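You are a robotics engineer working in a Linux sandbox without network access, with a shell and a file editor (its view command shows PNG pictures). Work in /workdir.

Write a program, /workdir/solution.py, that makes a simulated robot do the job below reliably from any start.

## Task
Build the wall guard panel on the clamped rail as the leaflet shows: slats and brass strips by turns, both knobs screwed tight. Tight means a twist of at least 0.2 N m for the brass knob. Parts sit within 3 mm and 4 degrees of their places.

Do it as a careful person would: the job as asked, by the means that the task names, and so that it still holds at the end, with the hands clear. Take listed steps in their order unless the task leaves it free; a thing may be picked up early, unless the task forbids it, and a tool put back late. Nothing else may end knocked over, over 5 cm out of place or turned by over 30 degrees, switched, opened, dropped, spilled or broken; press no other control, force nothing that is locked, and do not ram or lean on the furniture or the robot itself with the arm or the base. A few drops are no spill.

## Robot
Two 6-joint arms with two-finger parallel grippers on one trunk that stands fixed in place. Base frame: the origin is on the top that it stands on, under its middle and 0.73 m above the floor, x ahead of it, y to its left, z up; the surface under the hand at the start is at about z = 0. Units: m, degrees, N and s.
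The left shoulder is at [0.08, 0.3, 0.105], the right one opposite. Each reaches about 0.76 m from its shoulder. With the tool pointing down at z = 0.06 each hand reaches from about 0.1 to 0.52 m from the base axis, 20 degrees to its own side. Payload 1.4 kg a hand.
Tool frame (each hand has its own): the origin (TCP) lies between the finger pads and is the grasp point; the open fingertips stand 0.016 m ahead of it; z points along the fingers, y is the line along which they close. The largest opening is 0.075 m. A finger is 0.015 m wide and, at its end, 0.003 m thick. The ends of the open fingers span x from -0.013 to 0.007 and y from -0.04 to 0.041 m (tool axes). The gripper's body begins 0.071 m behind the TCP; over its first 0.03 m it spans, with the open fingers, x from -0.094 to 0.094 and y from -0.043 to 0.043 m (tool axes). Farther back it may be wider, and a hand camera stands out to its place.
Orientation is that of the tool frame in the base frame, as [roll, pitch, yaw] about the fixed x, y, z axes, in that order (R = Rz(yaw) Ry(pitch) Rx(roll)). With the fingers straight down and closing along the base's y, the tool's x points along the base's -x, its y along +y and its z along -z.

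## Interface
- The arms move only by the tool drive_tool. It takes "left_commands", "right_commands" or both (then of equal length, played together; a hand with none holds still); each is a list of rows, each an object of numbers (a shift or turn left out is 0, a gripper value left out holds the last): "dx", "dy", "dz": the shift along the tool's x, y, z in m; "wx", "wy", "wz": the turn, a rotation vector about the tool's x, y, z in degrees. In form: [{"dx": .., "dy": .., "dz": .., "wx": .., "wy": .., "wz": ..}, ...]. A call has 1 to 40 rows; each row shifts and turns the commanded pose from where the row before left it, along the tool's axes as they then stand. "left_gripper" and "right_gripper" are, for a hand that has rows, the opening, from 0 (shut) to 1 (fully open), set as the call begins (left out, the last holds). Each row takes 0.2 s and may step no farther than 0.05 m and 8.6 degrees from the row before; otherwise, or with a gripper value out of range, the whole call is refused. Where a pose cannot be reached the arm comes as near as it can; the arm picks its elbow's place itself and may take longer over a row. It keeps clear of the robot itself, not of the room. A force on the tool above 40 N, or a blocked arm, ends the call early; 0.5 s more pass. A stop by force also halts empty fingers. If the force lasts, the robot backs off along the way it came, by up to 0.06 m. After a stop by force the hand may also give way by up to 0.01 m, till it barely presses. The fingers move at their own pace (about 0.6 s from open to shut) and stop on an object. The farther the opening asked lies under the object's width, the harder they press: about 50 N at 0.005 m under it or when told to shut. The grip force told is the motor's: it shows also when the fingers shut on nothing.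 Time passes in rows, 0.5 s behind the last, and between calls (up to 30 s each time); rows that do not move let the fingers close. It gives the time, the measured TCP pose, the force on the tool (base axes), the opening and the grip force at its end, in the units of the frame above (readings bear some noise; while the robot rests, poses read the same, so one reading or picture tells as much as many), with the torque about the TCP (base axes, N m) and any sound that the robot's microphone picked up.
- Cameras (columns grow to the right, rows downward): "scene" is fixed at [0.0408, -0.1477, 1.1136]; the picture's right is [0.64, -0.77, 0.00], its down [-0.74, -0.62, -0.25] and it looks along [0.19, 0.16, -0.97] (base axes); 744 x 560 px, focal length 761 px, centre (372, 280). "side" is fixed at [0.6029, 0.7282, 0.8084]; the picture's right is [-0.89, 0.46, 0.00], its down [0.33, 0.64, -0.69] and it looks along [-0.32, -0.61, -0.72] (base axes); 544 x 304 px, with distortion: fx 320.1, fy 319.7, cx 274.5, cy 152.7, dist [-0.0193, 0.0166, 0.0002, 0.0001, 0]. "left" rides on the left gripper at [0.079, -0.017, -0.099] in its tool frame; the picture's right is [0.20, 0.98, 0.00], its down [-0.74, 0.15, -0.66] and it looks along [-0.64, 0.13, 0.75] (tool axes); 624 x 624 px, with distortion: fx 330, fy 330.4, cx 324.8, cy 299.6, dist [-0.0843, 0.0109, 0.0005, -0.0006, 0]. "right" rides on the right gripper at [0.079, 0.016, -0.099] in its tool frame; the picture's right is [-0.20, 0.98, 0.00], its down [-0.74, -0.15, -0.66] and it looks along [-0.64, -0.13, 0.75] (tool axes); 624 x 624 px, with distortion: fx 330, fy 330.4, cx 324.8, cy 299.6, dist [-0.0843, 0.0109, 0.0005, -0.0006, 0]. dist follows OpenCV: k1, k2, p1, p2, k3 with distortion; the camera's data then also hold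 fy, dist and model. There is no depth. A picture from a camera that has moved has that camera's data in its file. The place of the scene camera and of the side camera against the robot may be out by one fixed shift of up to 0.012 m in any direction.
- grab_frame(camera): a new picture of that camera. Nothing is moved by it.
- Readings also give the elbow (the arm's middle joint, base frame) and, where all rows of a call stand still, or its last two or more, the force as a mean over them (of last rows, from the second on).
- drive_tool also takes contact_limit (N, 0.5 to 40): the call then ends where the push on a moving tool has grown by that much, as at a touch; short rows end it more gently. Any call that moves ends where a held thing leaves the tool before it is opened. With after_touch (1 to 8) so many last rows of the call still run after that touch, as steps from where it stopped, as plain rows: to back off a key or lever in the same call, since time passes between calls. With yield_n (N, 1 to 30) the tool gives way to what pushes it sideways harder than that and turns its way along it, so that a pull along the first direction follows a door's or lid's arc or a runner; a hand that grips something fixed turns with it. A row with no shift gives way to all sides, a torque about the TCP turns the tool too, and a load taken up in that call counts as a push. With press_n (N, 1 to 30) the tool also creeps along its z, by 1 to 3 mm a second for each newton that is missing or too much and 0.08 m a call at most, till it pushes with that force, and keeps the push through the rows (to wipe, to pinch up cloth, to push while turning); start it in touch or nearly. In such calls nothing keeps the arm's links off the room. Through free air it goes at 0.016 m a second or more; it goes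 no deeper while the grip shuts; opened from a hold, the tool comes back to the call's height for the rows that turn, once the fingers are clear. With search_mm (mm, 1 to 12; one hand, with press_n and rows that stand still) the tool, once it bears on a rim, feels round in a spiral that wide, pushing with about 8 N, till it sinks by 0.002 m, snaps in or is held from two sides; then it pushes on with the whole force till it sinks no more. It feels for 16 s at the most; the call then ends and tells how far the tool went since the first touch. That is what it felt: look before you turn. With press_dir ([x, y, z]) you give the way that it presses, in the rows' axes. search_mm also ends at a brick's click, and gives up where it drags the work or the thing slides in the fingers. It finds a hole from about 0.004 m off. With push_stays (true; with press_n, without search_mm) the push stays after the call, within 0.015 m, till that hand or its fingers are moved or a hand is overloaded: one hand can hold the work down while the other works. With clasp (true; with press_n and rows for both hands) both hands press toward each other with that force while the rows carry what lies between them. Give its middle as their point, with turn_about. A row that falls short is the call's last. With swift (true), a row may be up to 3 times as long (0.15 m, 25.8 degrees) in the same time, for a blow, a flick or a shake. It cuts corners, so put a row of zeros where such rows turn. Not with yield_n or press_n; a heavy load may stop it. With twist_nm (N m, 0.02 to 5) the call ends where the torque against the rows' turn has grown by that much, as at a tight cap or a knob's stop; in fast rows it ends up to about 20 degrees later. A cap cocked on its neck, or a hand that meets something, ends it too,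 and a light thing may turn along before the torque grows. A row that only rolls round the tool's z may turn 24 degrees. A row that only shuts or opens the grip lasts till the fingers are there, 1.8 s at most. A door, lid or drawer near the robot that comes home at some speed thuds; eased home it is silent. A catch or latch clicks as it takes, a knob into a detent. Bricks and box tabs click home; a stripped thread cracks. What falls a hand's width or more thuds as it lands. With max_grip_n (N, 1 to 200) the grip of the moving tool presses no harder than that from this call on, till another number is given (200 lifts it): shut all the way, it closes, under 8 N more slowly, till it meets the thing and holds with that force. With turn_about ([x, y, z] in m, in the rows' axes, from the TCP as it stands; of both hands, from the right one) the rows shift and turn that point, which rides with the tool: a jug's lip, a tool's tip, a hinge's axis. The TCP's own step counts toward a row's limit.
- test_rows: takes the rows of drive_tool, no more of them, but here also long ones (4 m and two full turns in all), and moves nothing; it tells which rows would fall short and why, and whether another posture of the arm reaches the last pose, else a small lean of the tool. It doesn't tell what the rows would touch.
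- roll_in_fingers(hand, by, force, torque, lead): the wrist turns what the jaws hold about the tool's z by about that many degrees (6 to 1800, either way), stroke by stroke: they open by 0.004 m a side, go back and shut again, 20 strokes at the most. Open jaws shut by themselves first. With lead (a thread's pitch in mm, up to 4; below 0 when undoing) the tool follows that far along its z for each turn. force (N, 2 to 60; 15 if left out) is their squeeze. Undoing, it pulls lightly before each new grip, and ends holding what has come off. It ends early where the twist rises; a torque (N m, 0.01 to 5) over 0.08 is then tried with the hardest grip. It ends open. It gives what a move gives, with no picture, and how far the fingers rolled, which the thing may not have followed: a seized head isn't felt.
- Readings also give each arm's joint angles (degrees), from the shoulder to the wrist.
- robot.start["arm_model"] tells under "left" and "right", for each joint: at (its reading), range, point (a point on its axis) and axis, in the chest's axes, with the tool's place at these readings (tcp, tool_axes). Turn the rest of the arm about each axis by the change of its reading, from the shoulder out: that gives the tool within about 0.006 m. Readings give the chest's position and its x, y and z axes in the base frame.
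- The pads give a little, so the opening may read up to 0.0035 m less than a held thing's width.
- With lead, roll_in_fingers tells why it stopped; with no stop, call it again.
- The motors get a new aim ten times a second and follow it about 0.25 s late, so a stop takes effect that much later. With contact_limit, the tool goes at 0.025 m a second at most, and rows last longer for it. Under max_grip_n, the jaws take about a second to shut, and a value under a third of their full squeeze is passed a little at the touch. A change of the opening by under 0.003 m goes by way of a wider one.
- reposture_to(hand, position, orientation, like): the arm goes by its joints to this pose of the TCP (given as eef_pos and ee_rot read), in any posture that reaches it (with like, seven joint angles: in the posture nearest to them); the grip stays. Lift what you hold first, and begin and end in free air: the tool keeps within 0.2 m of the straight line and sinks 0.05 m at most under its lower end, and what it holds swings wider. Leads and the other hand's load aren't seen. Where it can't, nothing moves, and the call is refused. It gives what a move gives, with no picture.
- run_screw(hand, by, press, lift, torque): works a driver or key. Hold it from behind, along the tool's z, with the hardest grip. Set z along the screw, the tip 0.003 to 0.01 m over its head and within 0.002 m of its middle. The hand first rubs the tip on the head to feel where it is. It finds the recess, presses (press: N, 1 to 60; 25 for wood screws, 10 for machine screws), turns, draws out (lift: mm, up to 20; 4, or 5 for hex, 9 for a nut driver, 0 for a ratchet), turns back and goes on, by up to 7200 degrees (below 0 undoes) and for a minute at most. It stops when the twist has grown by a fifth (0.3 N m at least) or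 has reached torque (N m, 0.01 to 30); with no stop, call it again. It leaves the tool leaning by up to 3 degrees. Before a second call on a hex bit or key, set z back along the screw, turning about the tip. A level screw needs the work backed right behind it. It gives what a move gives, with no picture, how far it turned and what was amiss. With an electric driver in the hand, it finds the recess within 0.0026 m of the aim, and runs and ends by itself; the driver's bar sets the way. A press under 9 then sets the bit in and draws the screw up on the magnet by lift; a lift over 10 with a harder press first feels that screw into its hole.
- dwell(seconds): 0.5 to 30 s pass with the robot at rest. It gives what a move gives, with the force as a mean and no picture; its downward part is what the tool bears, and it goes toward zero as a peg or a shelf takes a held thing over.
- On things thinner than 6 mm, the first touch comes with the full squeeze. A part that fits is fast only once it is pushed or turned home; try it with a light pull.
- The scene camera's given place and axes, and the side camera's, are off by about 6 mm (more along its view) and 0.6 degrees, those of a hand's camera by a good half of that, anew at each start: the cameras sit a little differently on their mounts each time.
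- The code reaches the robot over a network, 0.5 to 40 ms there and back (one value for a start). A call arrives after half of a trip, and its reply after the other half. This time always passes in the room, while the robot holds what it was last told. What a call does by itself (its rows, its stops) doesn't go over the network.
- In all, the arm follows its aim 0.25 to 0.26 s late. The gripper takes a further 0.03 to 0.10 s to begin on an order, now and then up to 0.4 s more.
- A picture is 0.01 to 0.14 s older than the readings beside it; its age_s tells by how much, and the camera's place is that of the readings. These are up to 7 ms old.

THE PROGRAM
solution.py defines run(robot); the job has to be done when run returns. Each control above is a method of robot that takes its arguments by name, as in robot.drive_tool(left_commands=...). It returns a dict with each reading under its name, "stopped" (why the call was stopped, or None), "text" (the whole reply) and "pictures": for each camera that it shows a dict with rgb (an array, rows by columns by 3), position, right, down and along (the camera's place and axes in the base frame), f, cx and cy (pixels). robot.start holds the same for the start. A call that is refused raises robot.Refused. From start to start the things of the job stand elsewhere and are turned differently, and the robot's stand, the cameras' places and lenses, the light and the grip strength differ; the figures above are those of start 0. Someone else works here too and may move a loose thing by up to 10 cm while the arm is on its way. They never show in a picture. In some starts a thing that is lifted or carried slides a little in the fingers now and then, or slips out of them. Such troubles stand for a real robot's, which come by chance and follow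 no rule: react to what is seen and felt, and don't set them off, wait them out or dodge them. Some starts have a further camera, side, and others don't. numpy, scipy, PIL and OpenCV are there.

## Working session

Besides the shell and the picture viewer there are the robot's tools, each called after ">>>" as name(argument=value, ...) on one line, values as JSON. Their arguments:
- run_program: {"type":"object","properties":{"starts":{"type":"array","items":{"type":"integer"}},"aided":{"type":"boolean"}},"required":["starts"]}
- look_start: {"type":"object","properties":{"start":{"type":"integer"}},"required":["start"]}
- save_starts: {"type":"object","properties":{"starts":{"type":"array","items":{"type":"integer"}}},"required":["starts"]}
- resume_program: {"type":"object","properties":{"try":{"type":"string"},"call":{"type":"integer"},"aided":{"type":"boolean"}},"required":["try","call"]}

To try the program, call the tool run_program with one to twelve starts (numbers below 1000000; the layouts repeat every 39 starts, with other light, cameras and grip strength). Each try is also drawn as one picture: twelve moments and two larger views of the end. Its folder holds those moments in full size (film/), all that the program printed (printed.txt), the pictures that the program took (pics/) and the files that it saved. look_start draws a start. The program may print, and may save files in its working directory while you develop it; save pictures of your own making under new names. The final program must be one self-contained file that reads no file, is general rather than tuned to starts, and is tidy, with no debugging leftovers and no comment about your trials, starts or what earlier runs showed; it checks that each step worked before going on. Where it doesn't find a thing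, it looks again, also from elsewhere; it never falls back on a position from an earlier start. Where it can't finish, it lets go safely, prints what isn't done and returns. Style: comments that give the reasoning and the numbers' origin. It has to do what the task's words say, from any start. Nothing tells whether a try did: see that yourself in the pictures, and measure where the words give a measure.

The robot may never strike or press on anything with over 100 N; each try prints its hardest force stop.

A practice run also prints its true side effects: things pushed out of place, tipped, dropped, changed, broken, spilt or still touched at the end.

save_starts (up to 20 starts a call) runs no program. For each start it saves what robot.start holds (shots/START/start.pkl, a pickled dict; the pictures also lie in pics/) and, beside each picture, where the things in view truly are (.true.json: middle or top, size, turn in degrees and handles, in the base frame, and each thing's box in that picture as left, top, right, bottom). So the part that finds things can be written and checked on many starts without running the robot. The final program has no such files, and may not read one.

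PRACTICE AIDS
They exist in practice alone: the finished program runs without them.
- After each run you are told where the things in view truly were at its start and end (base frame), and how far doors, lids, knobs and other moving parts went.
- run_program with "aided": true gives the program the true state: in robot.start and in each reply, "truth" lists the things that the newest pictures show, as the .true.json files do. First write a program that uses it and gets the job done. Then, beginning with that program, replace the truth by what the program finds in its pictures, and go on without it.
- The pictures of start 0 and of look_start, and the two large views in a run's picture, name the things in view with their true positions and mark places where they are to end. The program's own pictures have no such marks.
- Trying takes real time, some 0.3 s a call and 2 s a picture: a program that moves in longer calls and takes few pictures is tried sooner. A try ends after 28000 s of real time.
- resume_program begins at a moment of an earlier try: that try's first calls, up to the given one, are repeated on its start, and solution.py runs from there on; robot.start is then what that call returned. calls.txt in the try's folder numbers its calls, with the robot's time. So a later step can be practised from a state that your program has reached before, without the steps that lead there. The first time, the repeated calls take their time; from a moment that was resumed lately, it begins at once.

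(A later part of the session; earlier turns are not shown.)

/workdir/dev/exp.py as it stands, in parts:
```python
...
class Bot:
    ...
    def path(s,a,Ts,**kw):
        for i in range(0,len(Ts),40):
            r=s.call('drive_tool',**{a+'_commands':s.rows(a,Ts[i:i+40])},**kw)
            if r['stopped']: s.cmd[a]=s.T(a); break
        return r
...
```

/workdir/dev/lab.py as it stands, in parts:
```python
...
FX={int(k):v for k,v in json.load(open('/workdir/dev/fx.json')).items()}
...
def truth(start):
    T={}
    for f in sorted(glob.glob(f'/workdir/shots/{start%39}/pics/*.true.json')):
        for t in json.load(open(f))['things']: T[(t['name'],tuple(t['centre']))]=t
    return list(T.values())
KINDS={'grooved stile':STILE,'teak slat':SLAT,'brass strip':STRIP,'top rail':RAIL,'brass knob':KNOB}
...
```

```bash
cd /workdir && cat src/30_vision.py
```

```text
# --------------------------------------------------------------------------------------- vision

def camera_pose(picture):
    axes = np.array([picture['right'], picture['down'], picture['along']]).T
    return pose(Rotation.from_matrix(axes).as_matrix(), picture['position'])


class Camera:
    """A fixed camera. Its errors (here: of its pose) are learnt from the pictures."""

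    def __init__(self, name, picture):
        self.name, self.given = name, camera_pose(picture)
        self.errors = np.zeros(6)
        self.doubt = spread(0.8 * DEG, 12 * MM)     # the data sheet's 0.6 degrees, 6 and 12 mm

    def scatter(self, slopes):
        """Covariance of a picture's pose about what a perfect calibration would say."""
        return spread(0.01 * DEG, 0.1 * MM)

    def locate(self, given, errors):
        """Where the camera truly is when its place is given so."""
        return nudge(given, errors)


class View:
    """A picture and the pose that it was taken from."""

    def __init__(self, camera, picture, robot_balls=None):
        self.camera, self.rgb, self.given = camera, picture['rgb'], camera_pose(picture)
        self.size = np.array(self.rgb.shape[1::-1])
        self.focal = np.array([picture['f'], picture.get('fy', picture['f'])])
        self.centre = np.array([picture['cx'], picture['cy']]) - 0.5
        self.dist = np.array(picture.get('dist', np.zeros(5)), float)
        self.predict()
        self.T = self.expected
        self.hide(robot_balls)

    def predict(self):
        """The pose that the calibration expects, and how it depends on the camera's errors."""
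        errors = self.camera.errors
        self.expected = self.camera.locate(self.given, errors)
        self.slopes = np.array([offset(self.camera.locate(self.given, errors + step), self.expected)
                                for step in 1e-5 * np.eye(len(errors))]).T / 1e-5

    def hide(self, balls):
        """Depth map (at a quarter of the size) of the robot, which is given as balls x, y, z, radius."""
        self.robot_depth = np.full(self.size[::-1] // 4 + 1, 9, 'f4')
        if balls is None:
            return
        centres = apply(inv(self.T), balls[:, :3])
        first = unit(np.cross(centres, [0.3, 1, 0]))
        second = unit(np.cross(centres, first))
        angles = np.linspace(0, 2 * np.pi, 10, endpoint=False)[:, None, None]
        rims = centres + (balls[:, 3:] + MM) * 1.05 * (np.cos(angles) * first + np.sin(angles) * second)
        outlines = np.clip(self.pixel(rims) / 4, -999, 999).astype(np.int32)
        for k in np.argsort(-centres[:, 2]):
            if centres[k, 2] > max(0.02, 0.5 * norm(centres[k]) - balls[k, 3]) and rims[:, k, 2].min() > 0:
                cv2.fillConvexPoly(self.robot_depth, outlines[:, k].copy(), centres[k, 2])

    def pixel(self, points):
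        """Pixels of points in the camera's frame."""
        xy = points[..., :2] / np.maximum(points[..., 2:], MM)
        x, y, (k1, k2, p1, p2) = xy[..., 0], xy[..., 1], self.dist[:4]
        r2 = np.minimum(x * x + y * y, 3)
        skew = np.stack([2 * p1 * x * y + p2 * (r2 + 2 * x * x), p1 * (r2 + 2 * y * y) + 2 * p2 * x * y], -1)
        return (xy * (1 + k1 * r2 + k2 * r2 * r2)[..., None] + skew) * self.focal + self.centre

    def shows(self, points):
        """Pixels of points in the camera's frame, and which are in the picture and not behind the robot."""
        pixels = self.pixel(points)
        inner = np.clip(pixels, 3, self.size - 4)
        cell = inner.astype(int) // 4
        depth = points[..., 2]
        return pixels, (inner == pixels).all(-1) & (depth > 0.02) & (depth < self.robot_depth[cell[..., 1], cell[..., 0]])


def cast(view, bodies, xy):
    """Follows rays (x/z, y/z) to the bodies or the table: depth, material, normal and body (-1: table)."""
    rays = np.c_[xy, np.ones(len(xy))]
    depth = view.T[2, 3] / np.maximum(-rays @ view.T[2, :3], 0.01)
    material, owner = np.full(len(rays), PLAIN), np.full(len(rays), -1)
    normal = np.tile([0, 0, 1.0], (len(rays), 1))

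    def passing(among, corners):
        if corners[:, 2].min() < 5 * MM:
            return among if corners[:, 2].max() > 5 * MM else among[:0]
        flat, x, y = corners[:, :2] / corners[:, 2:], xy[among, 0], xy[among, 1]
        low, high = flat.min(0), flat.max(0)
        return among[(x > low[0]) & (x < high[0]) & (y > low[1]) & (y < high[1])]

    for k, body in enumerate(bodies):
        seen = inv(view.T) @ body.T
        near, eye = passing(np.arange(len(rays)), apply(seen, body.kind.corners)), inv(seen)
        for piece in body.kind.pieces if len(near) else ():
            i = passing(near, apply(seen, piece.corners))
            if len(i):
                reach, facing = piece.hit(eye[:3, 3], rays[i] @ seen[:3, :3])
                first = reach < depth[i]
                i = i[first]
                depth[i], material[i], owner[i] = reach[first], piece.material, k
                normal[i] = facing[first] @ body.T[:3, :3].T
    return depth, material, normal, owner


class Edges:
    """Points on those edges of the wanted bodies that a view should show, a few pixels apart."""

    def __init__(self, view, wanted, bodies, spacing=4):
        to_camera, eye = inv(view.T), view.T[None, :3, 3]
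        lines, owner = [], []
        for body in wanted:
            origin = apply(inv(body.T), eye)[0]
            lines.append(apply(to_camera @ body.T, np.concatenate([p.outline(origin) for p in body.kind.pieces])))
            owner.append(np.full(len(lines[-1]), bodies.index(body)))
        lines, owner = np.concatenate(lines), np.concatenate(owner)

        depth = np.maximum(lines[..., 2], 0.03)
        length = norm(np.diff(lines[..., :2] / depth[..., None], axis=1)[:, 0]) * view.focal[0]
        count = np.where(length > 1.5, np.clip(np.round(length / spacing), 1, 200), 0).astype(int)
        line = np.repeat(np.arange(len(lines)), count)
        share = (np.arange(len(line)) - (np.cumsum(count) - count)[line] + 0.5) / count[line]
        share = share * depth[line, 0] / (share * depth[line, 0] + (1 - share) * depth[line, 1])
        along = lines[line, 1] - lines[line, 0]
        points = lines[line, 0] + share[:, None] * along
        pixels, shown = view.shows(points)
        points, along, pixels, owner = points[shown], along[shown], pixels[shown], owner[line[shown]]

        # A ray to either side tells whether the edge is hidden, and what differs across it.
        xy = points[:, :2] / points[:, 2:]
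        aside = unit((along[:, :2] - xy * along[:, 2:])[:, ::-1] * [-1, 1]) * 0.8 / view.focal[0]
        depth, material, normal, met = (a.reshape(2, len(xy), *a.shape[1:])
                                        for a in cast(view, bodies, np.r_[xy - aside, xy + aside]))
        slack = 0.5 * MM + 4 * points[:, 2] / view.focal[0]
        keep = (depth.min(0) > points[:, 2] - slack) & ((met == owner) & (np.abs(depth - points[:, 2]) < slack)).any(0)
        keep &= ((material[0] != material[1]) | ((normal[0] * normal[1]).sum(1) < 0.8) | (met[0] != met[1])
                 | (np.abs(depth[0] - depth[1]) > 2 * slack))
        points, along = points[keep], along[keep]

        self.view, self.owner, self.pixels = view, owner[keep], pixels[keep]
        self.points = apply(view.T, points)
        self.warmer = np.sign(WARMTH[material[1]] - WARMTH[material[0]])[keep]    # the more coloured side
        self.across = unit((view.pixel(points + 1e-3 * along) - self.pixels)[:, ::-1] * [-1, 1])
        self.gain = np.stack([((view.pixel(points + step) - self.pixels) * self.across).sum(1)
                              for step in 1e-5 * np.eye(3)], 1) @ view.T[:3, :3].T / 1e-5

    def slopes(self, origin):
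        """Pixels across the edges for a change of the points' pose about the origin(s)."""
        return np.c_[np.cross(self.points - origin, self.gain), self.gain]

    def likeness(self, moves, blur):
        """For each of many rigid moves of the points: how well the outlines then follow the change of colour."""
        colour = cv2.resize(self.view.rgb, None, fx=0.5, fy=0.5, interpolation=cv2.INTER_AREA).astype('f4')
        tint = cv2.GaussianBlur((colour[..., 0] - colour[..., 2]) / (colour.mean(2) + 12), (0, 0), blur / 2)
        rise = np.dstack([cv2.Sobel(tint, -1, 1, 0), cv2.Sobel(tint, -1, 0, 1)]) * blur / 4
        used = self.warmer != 0
        if not used.any():
            return np.zeros(len(moves))
        spots = self.view.pixel(apply(inv(self.view.T) @ moves, self.points[used])) / 2 - 0.25
        rise = cv2.remap(rise, np.clip(spots, -9, 9999).astype('f4'), None, cv2.INTER_LINEAR)
        return np.tanh((rise * self.across[used]).sum(-1) * self.warmer[used] * 3).sum(1)

    def strength(self, reach):
        """How much the picture looks like these edges, at every half pixel up to reach to both sides."""
        image = cv2.GaussianBlur(self.view.rgb.astype('f4'), (0, 0), 0.7)
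        steps = np.arange(-reach - 1, reach + 1.1, 0.5)
        spots = (self.pixels[:, None] + steps[:, None] * self.across[:, None]).astype('f4')
        along = (1.5 * self.across[:, None, ::-1] * [1, -1]).astype('f4')
        colour = sum(cv2.remap(image, spots + k * along, None, cv2.INTER_LINEAR, borderMode=cv2.BORDER_REPLICATE)
                     for k in (-1, 0, 1)) / 3
        red, green, blue = colour[..., 0], colour[..., 1], colour[..., 2]
        light = (red + green + blue) / 3 + 12        # the 12 keeps the grain of dark places down
        level = cv2.blur(light, (9, 1))[:, 2:-2]
        bright, warm, hue, tint = (a[:, 4:] - a[:, :-4] for a in
                                   (light, red - blue, green - (red + blue) / 2, (red - blue) / light))
        coloured = warm ** 2 + 2 * hue ** 2
        # An outline against the table must get warmer towards the part; a shadow's edge does not.
        outline = np.sqrt(bright ** 2 / 4 + coloured) * np.clip(self.warmer[:, None] * tint / 0.08, 0, 1)
        return np.where(self.warmer[:, None] != 0, outline, 0.8 * np.sqrt(bright ** 2 + coloured)) / level

    def candidates(self, reach):
        """For each point, the five best edges in the picture: their distance in pixels and their weight."""
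        if not len(self.pixels):
            return np.zeros((0, 5)), np.zeros((0, 5))
        strength = self.strength(reach)
        before, here, after = strength[:, :-2], strength[:, 1:-1], strength[:, 2:]
        peak = (here > before) & (here >= after) & (here > 0.035)
        place = (np.arange(1, strength.shape[1] - 1) / 2 - reach
                 + peak * (before - after) / 4 / np.minimum(before - 2 * here + after, -1e-6))
        weight = peak * here / (here + 0.12) * np.sqrt(here / (strength.max(1, keepdims=True) + 1e-6))
        best = np.argsort(-weight, 1)[:, :5]
        return np.take_along_axis(place, best, 1), np.take_along_axis(weight, best, 1)


def views_doubt(views):
    """Joint covariance of the views' poses: views of one camera share its calibration errors."""
    shared = np.block([[a.slopes @ a.camera.doubt @ b.slopes.T if a.camera is b.camera else np.zeros((6, 6))
                        for b in views] for a in views])
    return shared + linalg.block_diag(*[view.camera.scatter(view.slopes) for view in views])


def align(views, loose, bodies, reaches, marks=(), steady=False):
    """Moves the loose bodies ({body: covariance of its pose}) and, unless steady, the views until edges
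    and pictures agree. Marks are bodies that stay put and help to place the views. Each round looks
    so many pixels to both sides. Returns the covariance of the result, views first."""
    moving = list(views) + list(loose)
    anchors = np.array([view.T if steady else view.expected for view in views] + [body.T for body in loose])
    prior = linalg.block_diag(1e12 * np.eye(6 * len(views)) if steady else np.linalg.inv(views_doubt(views)),
                              *[np.linalg.inv(doubt) for doubt in loose.values()])
    slots = np.array([moving.index(body) if body in loose else -1 for body in bodies])
    origins = np.array([body.T[:3, 3] for body in bodies])
    for reach in reaches:
        values, columns, found = [], [], []
        for k, view in enumerate(views):
            edges = Edges(view, list(loose) + list(marks), bodies)
            slot = slots[edges.owner, None]
            values.append(np.c_[-edges.slopes(view.T[:3, 3]), edges.slopes(origins[edges.owner]) * (slot >= 0)])
            columns.append(np.c_[np.full_like(slot, 6 * k) + np.arange(6), 6 * np.maximum(slot, 0) + np.arange(6)])
            found.append(edges.candidates(reach))
        place, weight = (np.concatenate(a) for a in zip(*found))
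        slopes = sparse.csr_matrix((np.concatenate(values).ravel(), np.concatenate(columns).ravel(),
                                    12 * np.arange(len(place) + 1)), (len(place), len(prior)))
        moved, change = offset(np.array([m.T for m in moving]), anchors).ravel(), np.zeros(len(prior))
        # Each point is drawn to its candidates by how near they are, with a pull that narrows step by step.
        for width in np.geomspace(0.45 * reach, max(0.5, 0.1 * reach), 8):
            miss = place - (slopes @ change)[:, None]
            pull = weight * np.exp(-0.5 * (miss / width) ** 2)
            scale = 1 / (pull.sum(1) + 0.2) / (1 + width ** 2) / 3      # neighbours err alike: a third each
            normal = prior + (slopes.T @ sparse.diags(scale * pull.sum(1)) @ slopes).toarray()
            change += np.linalg.solve(normal, slopes.T @ (scale * (pull * miss).sum(1)) - prior @ (moved + change))
        for thing, step in zip(moving, change.reshape(-1, 6)):
            thing.T = nudge(thing.T, step)
    return np.linalg.inv(normal)


def learn(views, left_over=None):
    """Puts the aligned views' departure from their expected poses down to the cameras' errors. Given the
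    covariance that the alignment left over, the calibration also becomes that much surer."""
    doubt = views_doubt(views)
    surprise = np.concatenate([offset(view.T, view.expected) for view in views])
    for camera in {view.camera for view in views}:
        slopes = np.concatenate([view.slopes if view.camera is camera else np.zeros((6, len(camera.errors)))
                                 for view in views])
        gain = np.linalg.solve(doubt, slopes @ camera.doubt).T
        camera.errors = camera.errors + gain @ surprise
        if left_over is not None:
            camera.doubt = camera.doubt - gain @ (doubt - left_over[:len(doubt), :len(doubt)]) @ gain.T
    for view in views:
        view.predict()


def climb(score, doubt, blurs, count=600):
    """Cross-entropy search for the best scoring change, starting from draws with the given covariance."""
    best = np.zeros(len(doubt))
    for blur in blurs:
        draws = RANDOM.multivariate_normal(best, doubt, count, method='cholesky')
        elite = draws[np.argsort(-score(draws, blur))[:count // 12]]
        best, doubt = elite.mean(0), 0.8 * np.cov(elite.T) + 0.3 * doubt
    return best


def find_jig(views):
    """Tries the clamped rail all over the part of the table that both arms reach."""
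    jig = Body(JIG, shift(0.38, -0.04))
    edges = [Edges(view, [jig], [jig], spacing=8) for view in views]
    places = grid(np.arange(0.25, 0.52, 0.006), np.arange(-0.26, 0.22, 0.006), np.array([-4, 0, 4]) * DEG)
    poses = shift(places[:, 0], places[:, 1]) @ spin('z', places[:, 2])
    scores = np.concatenate([sum(e.likeness(some @ inv(jig.T), 3) for e in edges) for some in np.array_split(poses, 10)])
    jig.T = poses[scores.argmax()]
    return jig


def aim_roughly(views, jig):
    """Brings the views of one uncalibrated camera near enough to their true poses for align to take over.
    All of them share the same few errors, so a chance match in one of them does not win."""
    edges = [Edges(view, [jig], [jig], spacing=10) for view in views]
    doubt = views[0].camera.doubt.copy()
    doubt[3:5, 3:5] += np.eye(2) * (10 * MM) ** 2        # the rail's place is as yet only roughly known

    def score(errors, blur):
        return sum(e.likeness(e.view.T @ inv(nudge(e.view.expected, errors @ e.view.slopes.T)), blur) for e in edges)

    errors = climb(score, doubt, np.geomspace(9, 2.5, 12))
    for view in views:
        view.T = nudge(view.expected, view.slopes @ errors)
```

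```bash
cd /workdir && cat src/40_arm.py build.py
```

```text
# ----------------------------------------------------------------------------------------- arms
# Joints, alike for both arms: swing about z; shoulder, elbow and wrist pitch; wrist yaw; roll.
# Lengths and ranges are those of robot.start["arm_model"].

LOWEST = np.array([-148, -88, 2, -88, -88, -118]) * DEG
HIGHEST = np.array([148, 118, 175, 88, 88, 118]) * DEG
SHOULDER, UPPER_ARM, FOREARM, ELBOW_CRANK, WRIST = 0.02, 0.264, 0.245, 0.06, 0.074
TOOL = shift(0.044, 0, 0.1663)      # the grasp point from the wrist's centre: it is off the roll axis
FULL_OPENING = 0.075


def links(q):
    """Poses of upper arm, forearm, wrist and tool, from the arm's mount."""
    upper = spin('z', q[..., 0]) @ shift(SHOULDER) @ spin('y', q[..., 1])
    fore = upper @ shift(z=UPPER_ARM) @ spin('y', q[..., 2])
    wrist = fore @ shift(-ELBOW_CRANK, 0, FOREARM) @ spin('y', q[..., 3])
    tool = wrist @ shift(z=WRIST) @ spin('x', q[..., 4]) @ spin('z', q[..., 5]) @ TOOL
    return np.stack([upper, fore, wrist, tool], -3)


def joints(T):
    """Joint angles for tool poses seen from the mount (elbow up); nan where the arm is too short."""
    centre = (T @ inv(TOOL))[..., :3, 3]
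    swing = np.arctan2(centre[..., 1], centre[..., 0])
    axes = spin('z', -swing) @ T
    pitch = np.arctan2(axes[..., 0, 2], axes[..., 2, 2])
    out = np.hypot(centre[..., 0], centre[..., 1]) - SHOULDER - WRIST * np.sin(pitch)
    up = centre[..., 2] - WRIST * np.cos(pitch)
    fore = np.hypot(FOREARM, ELBOW_CRANK)
    cosine = (out ** 2 + up ** 2 - UPPER_ARM ** 2 - fore ** 2) / (2 * UPPER_ARM * fore)
    bend = np.arccos(np.where(np.abs(cosine) < 1, cosine, np.nan))
    shoulder = np.arctan2(out, up) - np.arctan2(fore * np.sin(bend), UPPER_ARM + fore * np.cos(bend))
    elbow = bend + np.arctan2(ELBOW_CRANK, FOREARM)
    return np.stack([swing, shoulder, elbow, (pitch - shoulder - elbow + np.pi) % (2 * np.pi) - np.pi,
                     -np.arcsin(np.clip(axes[..., 1, 2], -1, 1)), np.arctan2(axes[..., 1, 0], axes[..., 1, 1])], -1)


def sag(q):
    """What the joints give beyond their readings under the arm's weight: the shoulder and the wrist's yaw
    fall through their play, and the wrist bends. Torques (N m) are estimates from the links' sizes; play
    and give were measured with the hand cameras."""
    fore = q[..., 1] + q[..., 2]
    hand = fore + q[..., 3]
    yaw = 0.48 * np.sin(q[..., 4]) * np.cos(hand)
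    wrist = (1.07 + 0.48 * np.cos(q[..., 4])) * np.sin(hand) - 0.23 * np.cos(hand)
    elbow = wrist + 4.93 * np.sin(fore) - 1.44 * np.cos(fore)
    shoulder = elbow + 8.5 * np.sin(q[..., 1])
    return DEG * np.stack([0 * yaw, 0.3 * np.tanh(shoulder / 0.2) + 0.02 * shoulder, 0.02 * elbow, 0.2 * wrist,
                           0.1 * np.tanh(yaw / 0.05) + 0.2 * yaw, 0 * yaw], -1)


def leeway(q):
    """How far the joints are from their ends; the elbow also from the stretched arm (14 degrees)."""
    room = np.minimum(np.minimum(q - LOWEST, HIGHEST - q).min(-1), (q[..., 2] - 24 * DEG) / 2)
    return np.nan_to_num(room, nan=-1)


def row_of_balls(start, end, radius, count):
    return np.c_[np.linspace(start, end, count), np.full(count, radius)] * MM


def finger_balls():
    """One finger with its pad at y = 0: a wedge that widens and thickens towards the gripper's body."""
    rows = []
    for z, back, radius in ((13.5, -8, 2), (10, -10, 2), (5, -12, 2.5), (-1, -15, 3), (-8, -18, 4), (-17, -23, 5.5),
                            (-28, -28, 7), (-42, -34, 9), (-58, -40, 12)):
        front = 9 - radius
        rows.append(row_of_balls((back, radius, z), (front, radius, z), radius, int((front - back) / 1.7 / radius) + 2))
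    return np.concatenate(rows)


# The arm as balls (x, y, z, radius) in the frames of its links, drawn over pictures of it with some room.
ARM_BALLS = [row_of_balls((0, 0, 60), (0, 0, 264), 48, 6),
             np.r_[row_of_balls((0, 0, 0), (-55, 0, 45), 50, 3), row_of_balls((-60, 0, 90), (-60, 0, 245), 42, 5)],
             np.r_[row_of_balls((-55, 0, 20), (-55, 0, 74), 42, 3), row_of_balls((0, 0, 30), (0, 0, 74), 40, 2)]]
HAND_BALLS = np.concatenate([row_of_balls((x, -y, -86), (x, y, -86), 19, 5) for x, y in ((-18, 34), (-44, 42), (-72, 34))]
                            + [row_of_balls((-44, 0, -115), (-44, 0, -166), 36, 3)])
FINGER_BALLS = finger_balls()


class HandCamera(Camera):
    """A camera on a gripper. Its errors are the whole arm's: of the arm's mount (6), of the joints' zeros (6)
    and of its own seat on the gripper (6)."""

    def __init__(self, name, picture, mount, tool):
        super().__init__(name, picture)
        self.mount, self.seat = mount, inv(tool) @ self.given
        self.errors = np.zeros(18)
        # Wrist zeros make up most of the data sheet's 2 to 6 degrees.
        self.doubt = linalg.block_diag(spread(0.8 * DEG, 8 * MM), spread(0.6 * DEG, 2.5 * DEG), spread(0.4 * DEG, 4 * MM))

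    def scatter(self, slopes):
        """Play in the joints, most of it in those that no weight holds to one side."""
        play = slopes[:, 6:12] * np.array([0.13, 0.05, 0.05, 0.05, 0.08, 0.1]) * DEG
        return play @ play.T + spread(0.07 * DEG, 0.4 * MM)

    def true_seat(self, errors):
        return nudge(self.seat, errors[12:])

    def locate(self, given, errors):
        q = joints(inv(self.mount) @ given @ inv(self.seat))
        return nudge(self.mount, errors[:6]) @ links(q + sag(q) + errors[6:12])[3] @ self.true_seat(errors)


class Arm:
    """One arm. Joint angles are always as read; poses are true ones, as far as the calibration goes."""

    FRICTION = np.array([0.2, 0.3, 0.3, 0.35, 0.3, 0.27]) * DEG     # how far a moving joint trails its aim

    def __init__(self, robot, name):
        self.robot, self.name, self.side = robot, name, 1 if name == 'left' else -1
        self.mount = shift(0.06, 0.3 * self.side, 0.105)
        self.read(robot.start)
        self.camera = HandCamera(name, robot.start['pictures'][name], self.mount, self.reading)
        self.aim = self.reading         # the pose that the motors were last told
        self.load = None                # the part in the fingers
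        self.hold = np.eye(4)           # its pose in the tool's frame

    def read(self, reply):
        angles = Rotation.from_euler('xyz', reply[self.name + '_ee_rot'], degrees=True)
        self.reading = pose(angles.as_matrix(), reply[self.name + '_eef_pos'])
        self.q = joints(inv(self.mount) @ self.reading)
        self.opening = reply[self.name + '_grip_width']

    def links(self, q):
        return nudge(self.mount, self.camera.errors[:6]) @ links(q + sag(q) + self.camera.errors[6:12])

    def tool(self, q=None):
        return self.links(self.q if q is None else q)[..., 3, :, :]

    def solve(self, T):
        q = joints(inv(nudge(self.mount, self.camera.errors[:6])) @ T) - self.camera.errors[6:12]
        return q - sag(q)

    def mirror(self, degrees):
        """A posture that is given for the left arm."""
        return np.array(degrees) * DEG * [self.side, 1, 1, 1, self.side, self.side]

    def shape(self, opening):
        """Groups of balls, each with the link that carries it; the camera on its stalk comes last."""
        finger = FINGER_BALLS + [0, opening / 2, 0, 0]
        lens = self.camera.true_seat(self.camera.errors)
        middle = (lens[:3, 3] - 6 * MM * lens[:3, 2]) / MM
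        camera = np.r_[row_of_balls((5, 0, -115), middle, 11, 6), row_of_balls(middle, middle, 23, 1)]
        return list(enumerate(ARM_BALLS)) + [(3, HAND_BALLS), (3, finger), (3, finger * [1, -1, 1, 1]), (3, camera)]

    def balls(self, q=None, groups=slice(None)):
        frames = self.links(self.q if q is None else q)
        return np.concatenate([np.c_[apply(frames[link], balls[:, :3]), balls[:, 3]]
                               for link, balls in self.shape(self.opening)[groups]])

    def drive(self, aims, **options):
        """Sends the motors through these joint angles, one row each. Returns why it stopped short, or None."""
        poses = self.mount @ links(np.array(aims))[:, 3]
        for first in range(0, len(poses), 40):
            steps = inv(np.r_[[self.aim], poses[first:first + 39]][:len(poses) - first]) @ poses[first:first + 40]
            changes = offset(steps, np.eye(4)) / [DEG, DEG, DEG, 1, 1, 1]
            rows = [dict(zip(('wx', 'wy', 'wz', 'dx', 'dy', 'dz'), change.tolist())) for change in changes]
            reply = self.robot.drive_tool(**{self.name + '_commands': rows}, **options)
            self.read(reply)
            if reply['stopped']:
                self.aim = self.reading
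                return reply['stopped']
            self.aim = poses[first + len(rows) - 1]
        return None

    def aimed(self):
        return joints(inv(self.mount) @ self.aim)

    def timed(self, way, speed):
        """Joint angles for each row along a way, so that the tool makes that speed (m/s) at most."""
        way = np.r_[[self.aimed()], way]
        fine = np.concatenate([way[:1]] + [np.linspace(a, b, int(np.abs(b - a).max() / DEG) + 2)[1:]
                                           for a, b in zip(way, way[1:])])
        poses = links(fine)[:, 3]
        change = offset(poses[1:], poses[:-1])
        # A row lasts 0.2 s and may hold 0.05 m and 8.6 degrees.
        rows = np.maximum(norm(change[:, 3:]) / min(0.2 * speed, 0.04),
                          np.maximum(norm(change[:, :3]), np.abs(np.diff(fine, axis=0)).max(1)) / min(0.8 * speed, 8 * DEG))
        clock = np.r_[0, np.cumsum(rows + 1e-9)]
        ticks = np.linspace(0, clock[-1], int(clock[-1]) + 2)[1:]
        return np.stack([np.interp(ticks, clock, angles) for angles in fine.T], 1)
"""python build.py [devmodule]: joins src/*.py into solution.py; with a dev module the dev run() is appended."""
import glob,sys
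s=''.join(open(f).read() for f in sorted(glob.glob('/workdir/src/*.py')))
open('/workdir/dev/sol.py','w').write(s)
if len(sys.argv)>1:
    if sys.argv[1]=='-': sys.exit()
    s="import os; os.environ['OMP_NUM_THREADS']=os.environ['OPENBLAS_NUM_THREADS']='1'\n"+s+'\n\n'+''.join(open(f'/workdir/dev/{m}.py').read() for m in sys.argv[1:])
open('/workdir/solution.py','w').write(s)
```

```bash
cd /workdir && cat dev/lab.py dev/rec.py dev/x1.py tmp/c1.py
```

```text
import os; os.environ['OMP_NUM_THREADS']=os.environ['OPENBLAS_NUM_THREADS']='1'
import sys; sys.path.insert(0,'/workdir/dev')
from sol import *
import sol,pickle,glob,json,time
cv2.setNumThreads(1)
np.set_printoptions(precision=2,suppress=True,linewidth=200)
FX={int(k):v for k,v in json.load(open('/workdir/dev/fx.json')).items()}
def load(run):
    run=glob.glob('/workdir/runs/'+run)[0]
    log=pickle.load(open(run+'/log.pkl','rb')); fs=sorted(glob.glob(run+'/pics/*.png'),key=lambda f:int(os.path.basename(f).split('_')[0]))
    for c,p in log[0][2]['pictures'].items(): p['file']=run+f'/pics/000_{c}.png'
    fs=[f for f in fs if '/000_' not in f]
    for n,kw,r in log[1:]:
        for c,p in r.get('pictures',{}).items(): p['file']=fs.pop(0); assert c in p['file']
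    return log
def rgb(p): p=dict(p); p['rgb']=np.ascontiguousarray(cv2.imread(p['file'])[...,::-1]); return p
def truth(start):
    T={}
    for f in sorted(glob.glob(f'/workdir/shots/{start%39}/pics/*.true.json')):
        for t in json.load(open(f))['things']: T[(t['name'],tuple(t['centre']))]=t
    return list(T.values())
KINDS={'grooved stile':STILE,'teak slat':SLAT,'brass strip':STRIP,'top rail':RAIL,'brass knob':KNOB}
def tbodies(start):
    return [Body(KINDS[t['name']],shift(*t['centre'])@spin('z',t['yaw']*DEG)@spin('x',t['tilt']*DEG if t['tilt']==90 else 0)) for t in truth(start) if t['name'] in KINDS and (t['tilt']<30 or t['tilt']==90)]
def show(v,bodies=(),balls=None,k=1.5,world=None):
    im=cv2.resize((255*(v.rgb[...,::-1]/255.)**0.65).astype('u1'),None,fx=k,fy=k,interpolation=cv2.INTER_CUBIC)
    if len(bodies):
        e=Edges(v,list(bodies),world or list(bodies)); pl,w=e.candidates(3); ok=(w*np.exp(-.5*pl**2)).max(1)>.1
        for p,o in zip(e.pixels,ok): cv2.circle(im,tuple(int(a) for a in((p+.5)*k-.5)*8),8,(0,255,0) if o else (255,0,255),-1,cv2.LINE_AA,3)
    if balls is not None:
        m=cv2.resize((v.robot_depth<9).astype('u1'),None,fx=4*k,fy=4*k,interpolation=cv2.INTER_NEAREST)
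        cv2.drawContours(im,cv2.findContours(m,cv2.RETR_LIST,cv2.CHAIN_APPROX_NONE)[0],-1,(0,255,255),1)
    return im
def sheet(ims,cols,f='/workdir/tmp/a.png'):
    h=max(i.shape[0] for i in ims);w=max(i.shape[1] for i in ims); ims=[np.pad(i,((0,h-i.shape[0]),(0,w-i.shape[1]),(0,0))) for i in ims]
    ims+=[0*ims[0]]*(-len(ims)%cols); cv2.imwrite(f,np.vstack([np.hstack(ims[i:i+cols]) for i in range(0,len(ims),cols)]))
def survey_views(run):
    log=load(run)
    class R: start=log[0][2]
    arms={n:Arm(R,n) for n in('left','right')}; cams={n:a.camera for n,a in arms.items()}
    for c,p in R.start['pictures'].items(): cams.setdefault(c,Camera(c,p))
    V=[]
    for n,kw,r in log[1:]:
        if 'time' in r:
            for a in arms.values(): a.read(r)
        for c,p in r.get('pictures',{}).items():
            v=View(cams[c],rgb(p)); v.state={n:(a.q,a.opening) for n,a in arms.items()}; V.append(v)
    def rehide():
        for v in V:
            for n,a in arms.items(): a.q,a.opening=v.state[n]
            v.hide(np.concatenate([a.balls(groups=slice(3,6) if n==v.camera.name else slice(None)) for n,a in arms.items()]))
    rehide()
    return arms,V,rehide
import pickle as _pk, time as _tm
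class Recorder:
    """dev only: logs every call (without the pixels)"""
    def __init__(s,robot):
        s._r=robot; s.start=robot.start; s.Refused=robot.Refused; s.log=[]; s.n=0; s.now=robot.start.get('time',0); s.npic=0
        s.log.append(('start',{},s.strip(robot.start)))
    def strip(s,r): return {k:({c:{a:b for a,b in p.items() if a!='rgb'} for c,p in v.items()} if k=='pictures' else v) for k,v in r.items()}
    def __getattr__(s,name):
        f=getattr(s._r,name)
        def call(**kw):
            r=f(**kw); s.n+=1; s.now=r.get('time',s.now); s.npic+=len(r.get('pictures',{}))
            s.log.append((name,kw,s.strip(r)))
            for k in r:
                if 'reach' in k: print('   !',k,r[k])
            if r['stopped']: print('   STOP',s.n,r['stopped'])
            for l in r['text'].split('\n'):
                if 'sound' in l or 'heard' in l: print('   SOUND',s.n,l)
            return r
        return call
    def save(s): _pk.dump(s.log,open('log.pkl','wb'))
PARK=(0,-45,100,80,0,0)
SURVEY=[(-21,-41,101,81,11,-19),(-15,-45,109,80,23,-79),(10,-30,83,78,1,-105),(8,-18,71,79,-8,-95),(-4,29,58,78,51,-89),(-48,10,65,81,11,-94),
 (-43,-10,89,70,-39,-90),(-6,-14,110,14,56,110),(-47,-5,84,81,-22,93),(-41,-11,104,82,-56,107),(-24,-33,115,74,-52,63)]
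def run(robot):
    np.set_printoptions(precision=2,suppress=True,linewidth=200)
    robot=Recorder(robot); arms=[Arm(robot,n) for n in('left','right')]
    def go(a,*qs,speed=.2,hold=2):
        w=a.timed([a.mirror(q) for q in qs],speed); return a.drive(np.r_[w,[w[-1]]*hold])
    for a in arms: go(a,(0,18,58,80,0,0),PARK)
    robot.grab_frame(camera='scene')
    if 'side' in robot.start['pictures']: robot.grab_frame(camera='side')
    for a in arms:
        for q in SURVEY:
            go(a,q); robot.grab_frame(camera=a.name)
        go(a,PARK)
    robot.save(); print(robot.now,_tm.process_time())
    if abs(robot.start['pictures']['scene']['f']-FEXP)<.01:
        a=arms[0]; T=a.tool(a.mirror((-30,0,75,70,0,0))); go(a,(-30,0,75,70,0,0))
        for ff in(0,1):
          bias=np.zeros(6); want=a.solve(T); sg=np.zeros(6)
          for d in([0,0,20],[0,0,-10],[0,0,-10],[1,0,0],[1,0,0],[1,0,0],[-1,0,0],[-1,0,0],[0,1,0],[0,1,0],[0,-2,0],[0,0,1],[0,0,-2],[0,0,0]):
            T=shift(*np.array(d)*MM)@T; q=a.solve(T); dq=q-(a.q if ff else want); want=q
            w=a.timed([q+ff*a.FRICTION*np.clip(dq/(.08*DEG),-1,1)],.05); a.drive(np.r_[w,[w[-1]]*1])
            print(ff,d,'dq',dq/DEG,'q-aim',(a.q-a.aimed())/DEG,'err',(a.tool()[:3,3]-T[:3,3])/MM)
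          r=robot.dwell(seconds=2); a.read(r); print('dwell',(a.q-a.aimed())/DEG)
        b=arms[1]; go(b,(-13, -33, 91, 68, 62, 108))
        for q in((-45,-10,75,60,0,0),(-45,-10,75,60,0,90),(-45,-10,75,60,0,-90),(-45,-10,75,80,-50,0),(-10,-10,75,60,-50,0)):
            go(a,q); robot.grab_frame(camera='right'); robot.grab_frame(camera='side')
        robot.save()
FEXP=664.0
import sys; sys.path.insert(0,'/workdir/dev')
from lab import *
out={}
for s in map(int,sys.argv[1:]):
    arms,V,rehide=survey_views(f'007_start{s}'); V=V[:24]
    t0=time.process_time()
    jig=find_jig([v for v in V if v.camera.name in('scene','side')]); j0=jig.T[:2,3]-FX[s]
    t1=time.process_time()
    for c in {v.camera for v in V}: aim_roughly([v for v in V if v.camera is c],jig)
    t2=time.process_time()
    T0=[v.T for v in V]
    for reaches in((10,6),(5,3)):
        C=align(V,{jig:spread([1e-5,1e-5,3*DEG],[.02,.02,1e-5])},[jig],reaches); learn(V); rehide()
    t3=time.process_time()
    fr=[]
    for v in V:
        e=Edges(v,[jig],[jig]); pl,w=e.candidates(3); ok=((w*np.exp(-.5*pl**2)).max(1)>.1)[e.warmer!=0]; fr.append(int(ok.mean()*100) if len(ok)>30 else -1)
    print(s,j0/MM,(jig.T[:2,3]-FX[s])/MM,fr)
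    np.set_printoptions(precision=1); print('   ',*[np.r_[a.camera.errors[:3]/DEG,a.camera.errors[3:6]/MM,a.camera.errors[6:12]/DEG,a.camera.errors[15:]/MM] for a in arms.values()])
    pickle.dump(([v.T for v in V],jig.T,{v.camera.name:v.camera.errors for v in V}),open(f'/workdir/tmp/cal{s}.pkl','wb'))
sheet([show(v,[jig],1,k=.6) for v in V[2:13]]+[show(V[0],[jig],1,k=.5)],4)
```

View /workdir/start0/pics/000_scene.png

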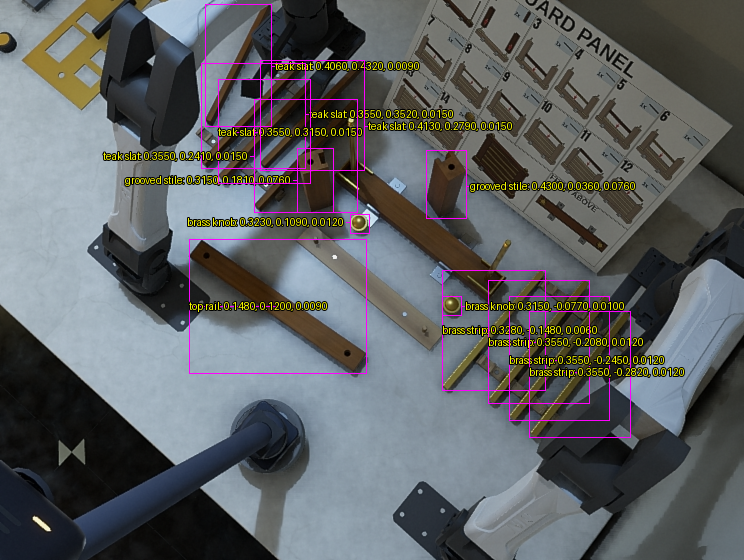

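View /workdir/tmp/a.png

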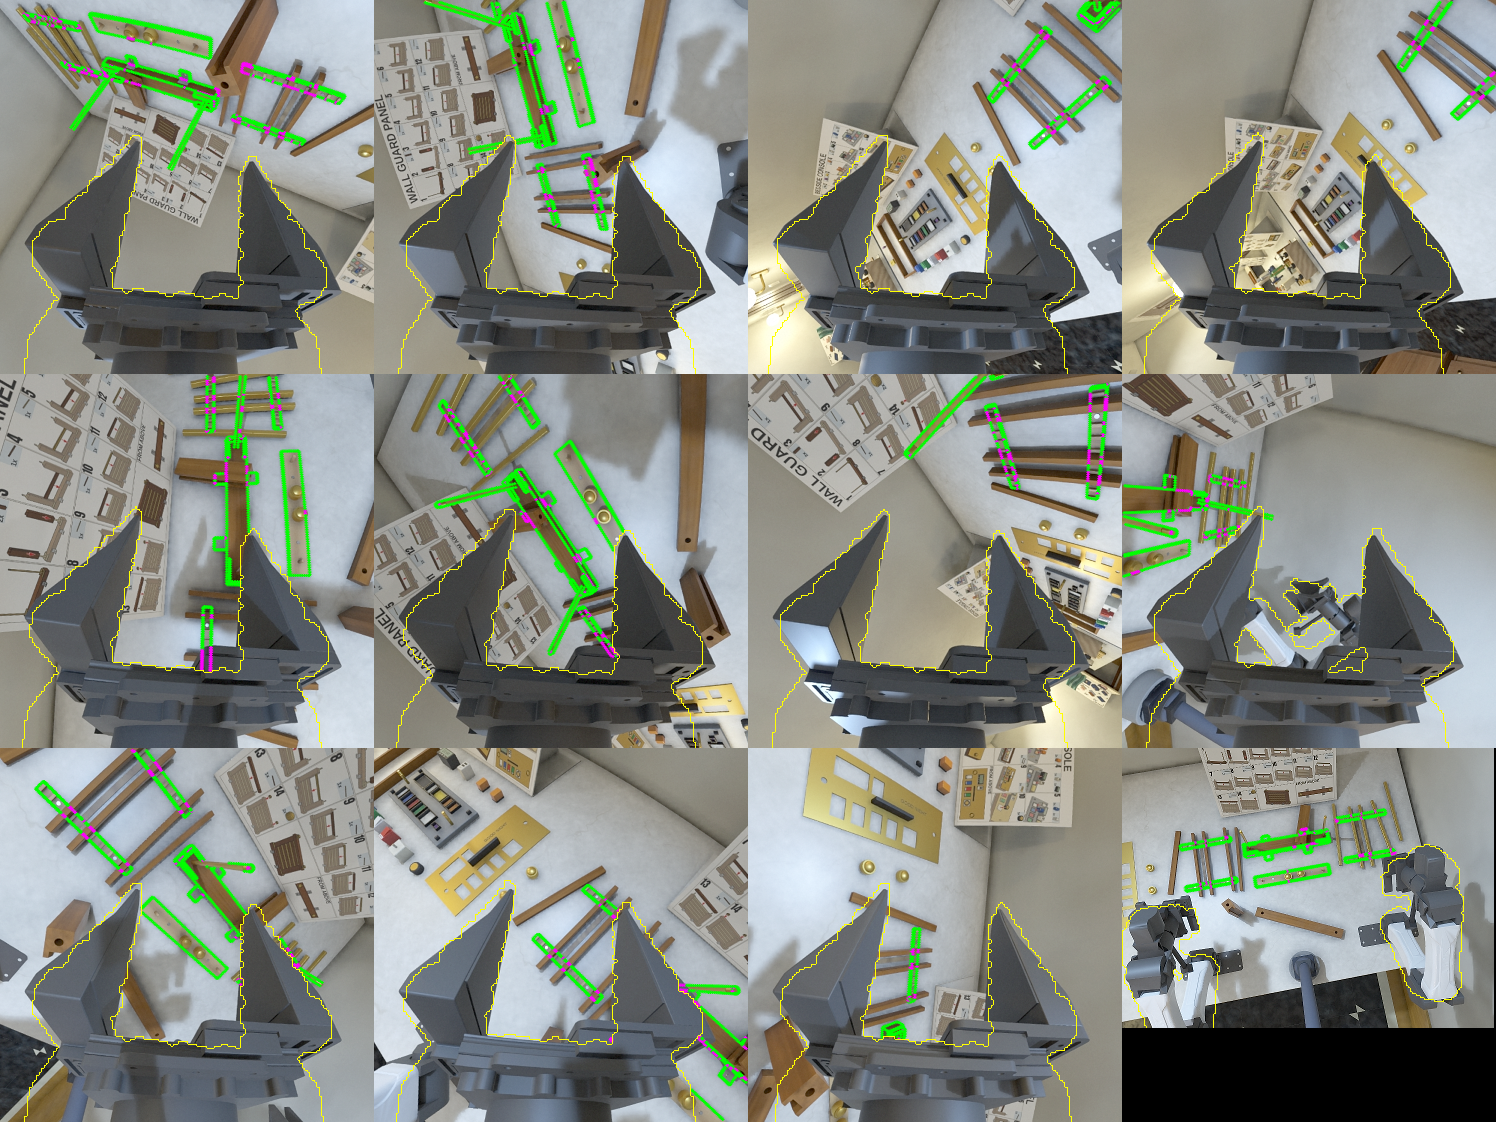

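```bash
cd /workdir && cat > tmp/t1.py <<'E'
import sys; sys.path.insert(0,'/workdir/dev')
from lab import *
for s in range(39):
    T=truth(s); fx=np.array(FX[s]); o=[]
    for t in T:
        if t['name'] not in KINDS: continue
        c=np.array(t['centre'])*1000; d=c[:2]-fx*1000
        n={'grooved stile':'ST','teak slat':'sl','brass strip':'br','top rail':'RAIL','brass knob':'kn'}[t['name']]
        if n in('sl','br') and abs(d[0]+20)<3 and t['tilt']<5 and c[2]>11: continue
        o.append(f"{n}({d[0]:.0f},{d[1]:.0f},{c[2]:.0f} y{t['yaw']:.0f}"+(f" t{t['tilt']:.0f}" if t['tilt']>1 else '')+')')
    if s in (0,1,2,3,4,5,6,7,8,9,10,17,21,24,25,29,30,33,36): print(s,fx,' '.join(sorted(o)))
print(truth(3)[0])
E
python tmp/t1.py
```

```text
0 [0.38 0.04] RAIL(-227,85,9 y-85) ST(-60,146,76 y-32) ST(55,1,76 y71) br(-4,-386,5 y5 t90) br(-47,-183,6 y-1) kn(-52,74,12 y119 t9) kn(-60,-112,10 y-34) sl(31,397,9 y-162) sl(38,244,15 y-2 t3)
1 [ 0.42 -0.01] RAIL(-274,2,9 y-103) ST(-214,-306,76 y94) ST(-43,-10,76 y171) br(-107,-181,5 y6 t90) br(-13,-281,12 y0) br(-34,-242,12 y0) br(79,-385,6 y163) kn(-119,-30,16 y88) kn(-140,17,14 y-17 t22) sl(-14,173,9 y9) sl(59,433,9 y-178)
2 [ 0.42 -0.01] RAIL(-253,92,9 y87) ST(-184,68,76 y34) ST(75,-45,76 y-118) br(-117,-400,6 y156) br(-39,-169,6 y-9) br(-40,-224,12 y-1) br(-6,-280,12 y1) kn(-126,13,16 y-18) kn(-141,-86,14 y-173 t19) sl(-44,173,9 y0) sl(47,405,9 y-14)
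3 [ 0.42 -0.01] RAIL(-251,70,9 y-115) ST(-48,-18,76 y-8) ST(102,87,55 y99 t59) br(-45,-224,12 y-1) br(-48,-175,5 y6 t90) br(9,-402,6 y25) kn(-113,-62,16 y-35) kn(48,-27,10 y-139) sl(-18,177,9 y-4) sl(67,437,9 y-1)
4 [ 0.42 -0.01] RAIL(-230,-61,9 y-93) ST(-280,65,28 y177 t96) ST(77,-115,76 y51) br(0,-374,6 y0) kn(-67,-9,10 y39) kn(-67,70,10 y-31) sl(-114,155,9 y10) sl(-43,404,9 y12)
5 [ 0.42 -0.01] RAIL(-280,-3,9 y-73) ST(-106,-54,82 y54) ST(-119,85,82 y-40) br(-34,-169,5 y-7 t90) br(43,-411,6 y-168) kn(-52,-10,10 y-7) kn(-99,21,16 y-13) sl(-43,176,9 y4) sl(-92,390,9 y-20)
6 [ 0.38 -0.01] RAIL(-243,-4,9 y-107) ST(-166,280,76 y89) ST(104,103,56 y-84 t58) br(-17,-317,12 y179) br(-23,-414,6 y-175) br(-29,-178,6 y0) kn(-64,113,10 y-57) kn(-91,-9,14 y-90 t23) sl(66,404,9 y-4)
7 [ 0.42 -0.01] RAIL(-281,6,9 y-115) ST(-204,205,76 y-151) ST(49,-68,32 y73 t103) br(-10,-343,12 y7) br(4,-181,6 y-5) br(53,-397,6 y2) kn(-115,-30,16 y90) kn(-119,15,16 y91) sl(-24,173,9 y-4) sl(5,396,5 y166 t90)
8 [ 0.42 -0.01] RAIL(-236,10,9 y-74) ST(100,18,76 y-161) ST(85,102,76 y16) br(-6,-243,12 y1) br(5,-176,6 y5) br(67,-401,6 y166) kn(-102,45,16 y-58) kn(-36,39,10 y-42) sl(-23,334,15 y1) sl(-25,171,5 y-5 t90) sl(47,382,9 y-8)
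9 [0.38 0.04] RAIL(-179,-32,9 y-91) ST(63,-112,76 y-174) ST(65,146,76 y-9) br(-18,-178,6 y2) br(76,-403,6 y172) kn(-121,-49,16 y-105) kn(-60,-25,10 y19) sl(-15,397,9 y0) sl(3,355,15 y0)
10 [0.38 0.04] RAIL(-219,-18,9 y-86) ST(-45,32,76 y-51) ST(81,-83,76 y-71) br(-131,-420,6 y169) br(-32,-176,6 y7) br(2,-242,12 y0) kn(-125,7,16 y-19) kn(-67,-26,10 y3) sl(-107,175,9 y2) sl(-24,413,9 y-16) sl(-38,244,15 y0)
17 [ 0.42 -0.07] RAIL(-204,-2,9 y-85) ST(45,-6,76 y167) ST(68,-428,76 y-84) br(-39,-162,5 y-10 t90) br(3,-361,10 y8 t2) kn(-54,132,10 y74) kn(-63,-37,10 y114) sl(-112,336,15 y-1 t3) sl(145,424,9 y0)
21 [0.42 0.04] RAIL(-186,-4,9 y-89) ST(-147,-55,38 y98 t95) ST(-288,-12,76 y144) br(-4,-361,12 y7) br(46,-413,6 y174) kn(-119,27,16 y121) sl(-122,404,9 y170) sl(-41,242,15 y0)
24 [0.33 0.04] RAIL(-181,-54,9 y-88) ST(-272,40,76 y56) ST(70,5,76 y-18) br(-44,-401,6 y163) kn(-54,46,10 y10) kn(-65,-107,10 y-7) sl(-1,168,5 y-5 t90) sl(-11,325,15 y-7) sl(-23,244,15 y0) sl(67,387,9 y-5)
25 [0.42 0.04] RAIL(-185,89,9 y89) ST(-283,-48,76 y177) ST(-297,87,76 y14) br(-112,-161,6 y170) br(-84,-317,12 y178 t3) br(89,-406,6 y9) kn(-113,29,16 y92) kn(-116,-28,16 y97) sl(-12,384,9 y177) sl(-13,280,15 y0) sl(-5,175,9 y0) sl(42,429,9 y-1)
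29 [ 0.42 -0.01] RAIL(-219,-88,9 y-81) ST(-297,156,76 y135) ST(-50,-412,76 y-14) br(26,-164,6 y-165) kn(-104,-13,16 y160) kn(-86,97,13 y-156 t16) sl(-14,182,9 y3) sl(-53,391,9 y13)
30 [0.38 0.04] RAIL(-195,96,9 y-96) ST(-203,-204,76 y18) ST(-307,107,76 y28) br(-13,-318,12 y0) br(-50,-394,6 y-2) kn(-59,0,10 y82) kn(-75,119,10 y-153) sl(-29,171,9 y0) sl(50,412,9 y179)
33 [ 0.42 -0.01] RAIL(-206,-9,9 y87) ST(-103,58,82 y151) ST(-35,71,34 y-139 t78) br(-11,-224,12 y-1) br(-26,-407,6 y-15) br(-42,-337,12 y0) br(3,-177,6 y5) kn(-116,2,16 y80) kn(-61,5,10 y9) sl(48,399,9 y5)
36 [0.38 0.04] RAIL(-181,-3,9 y90) ST(-200,-246,76 y133) ST(-261,-175,76 y25) br(42,-407,6 y-162) kn(-68,-22,10 y-162) kn(68,-13,10 y136) sl(-10,382,9 y1)
{'name': 'grooved stile', 'centre': [0.377, -0.033, 0.076], 'size': [0.036, 0.028, 0.152], 'yaw': -8.0, 'tilt': 0, 'foot_top_z': [0.0, 0.152], 'box': [283, 118, 297, 154]}
```

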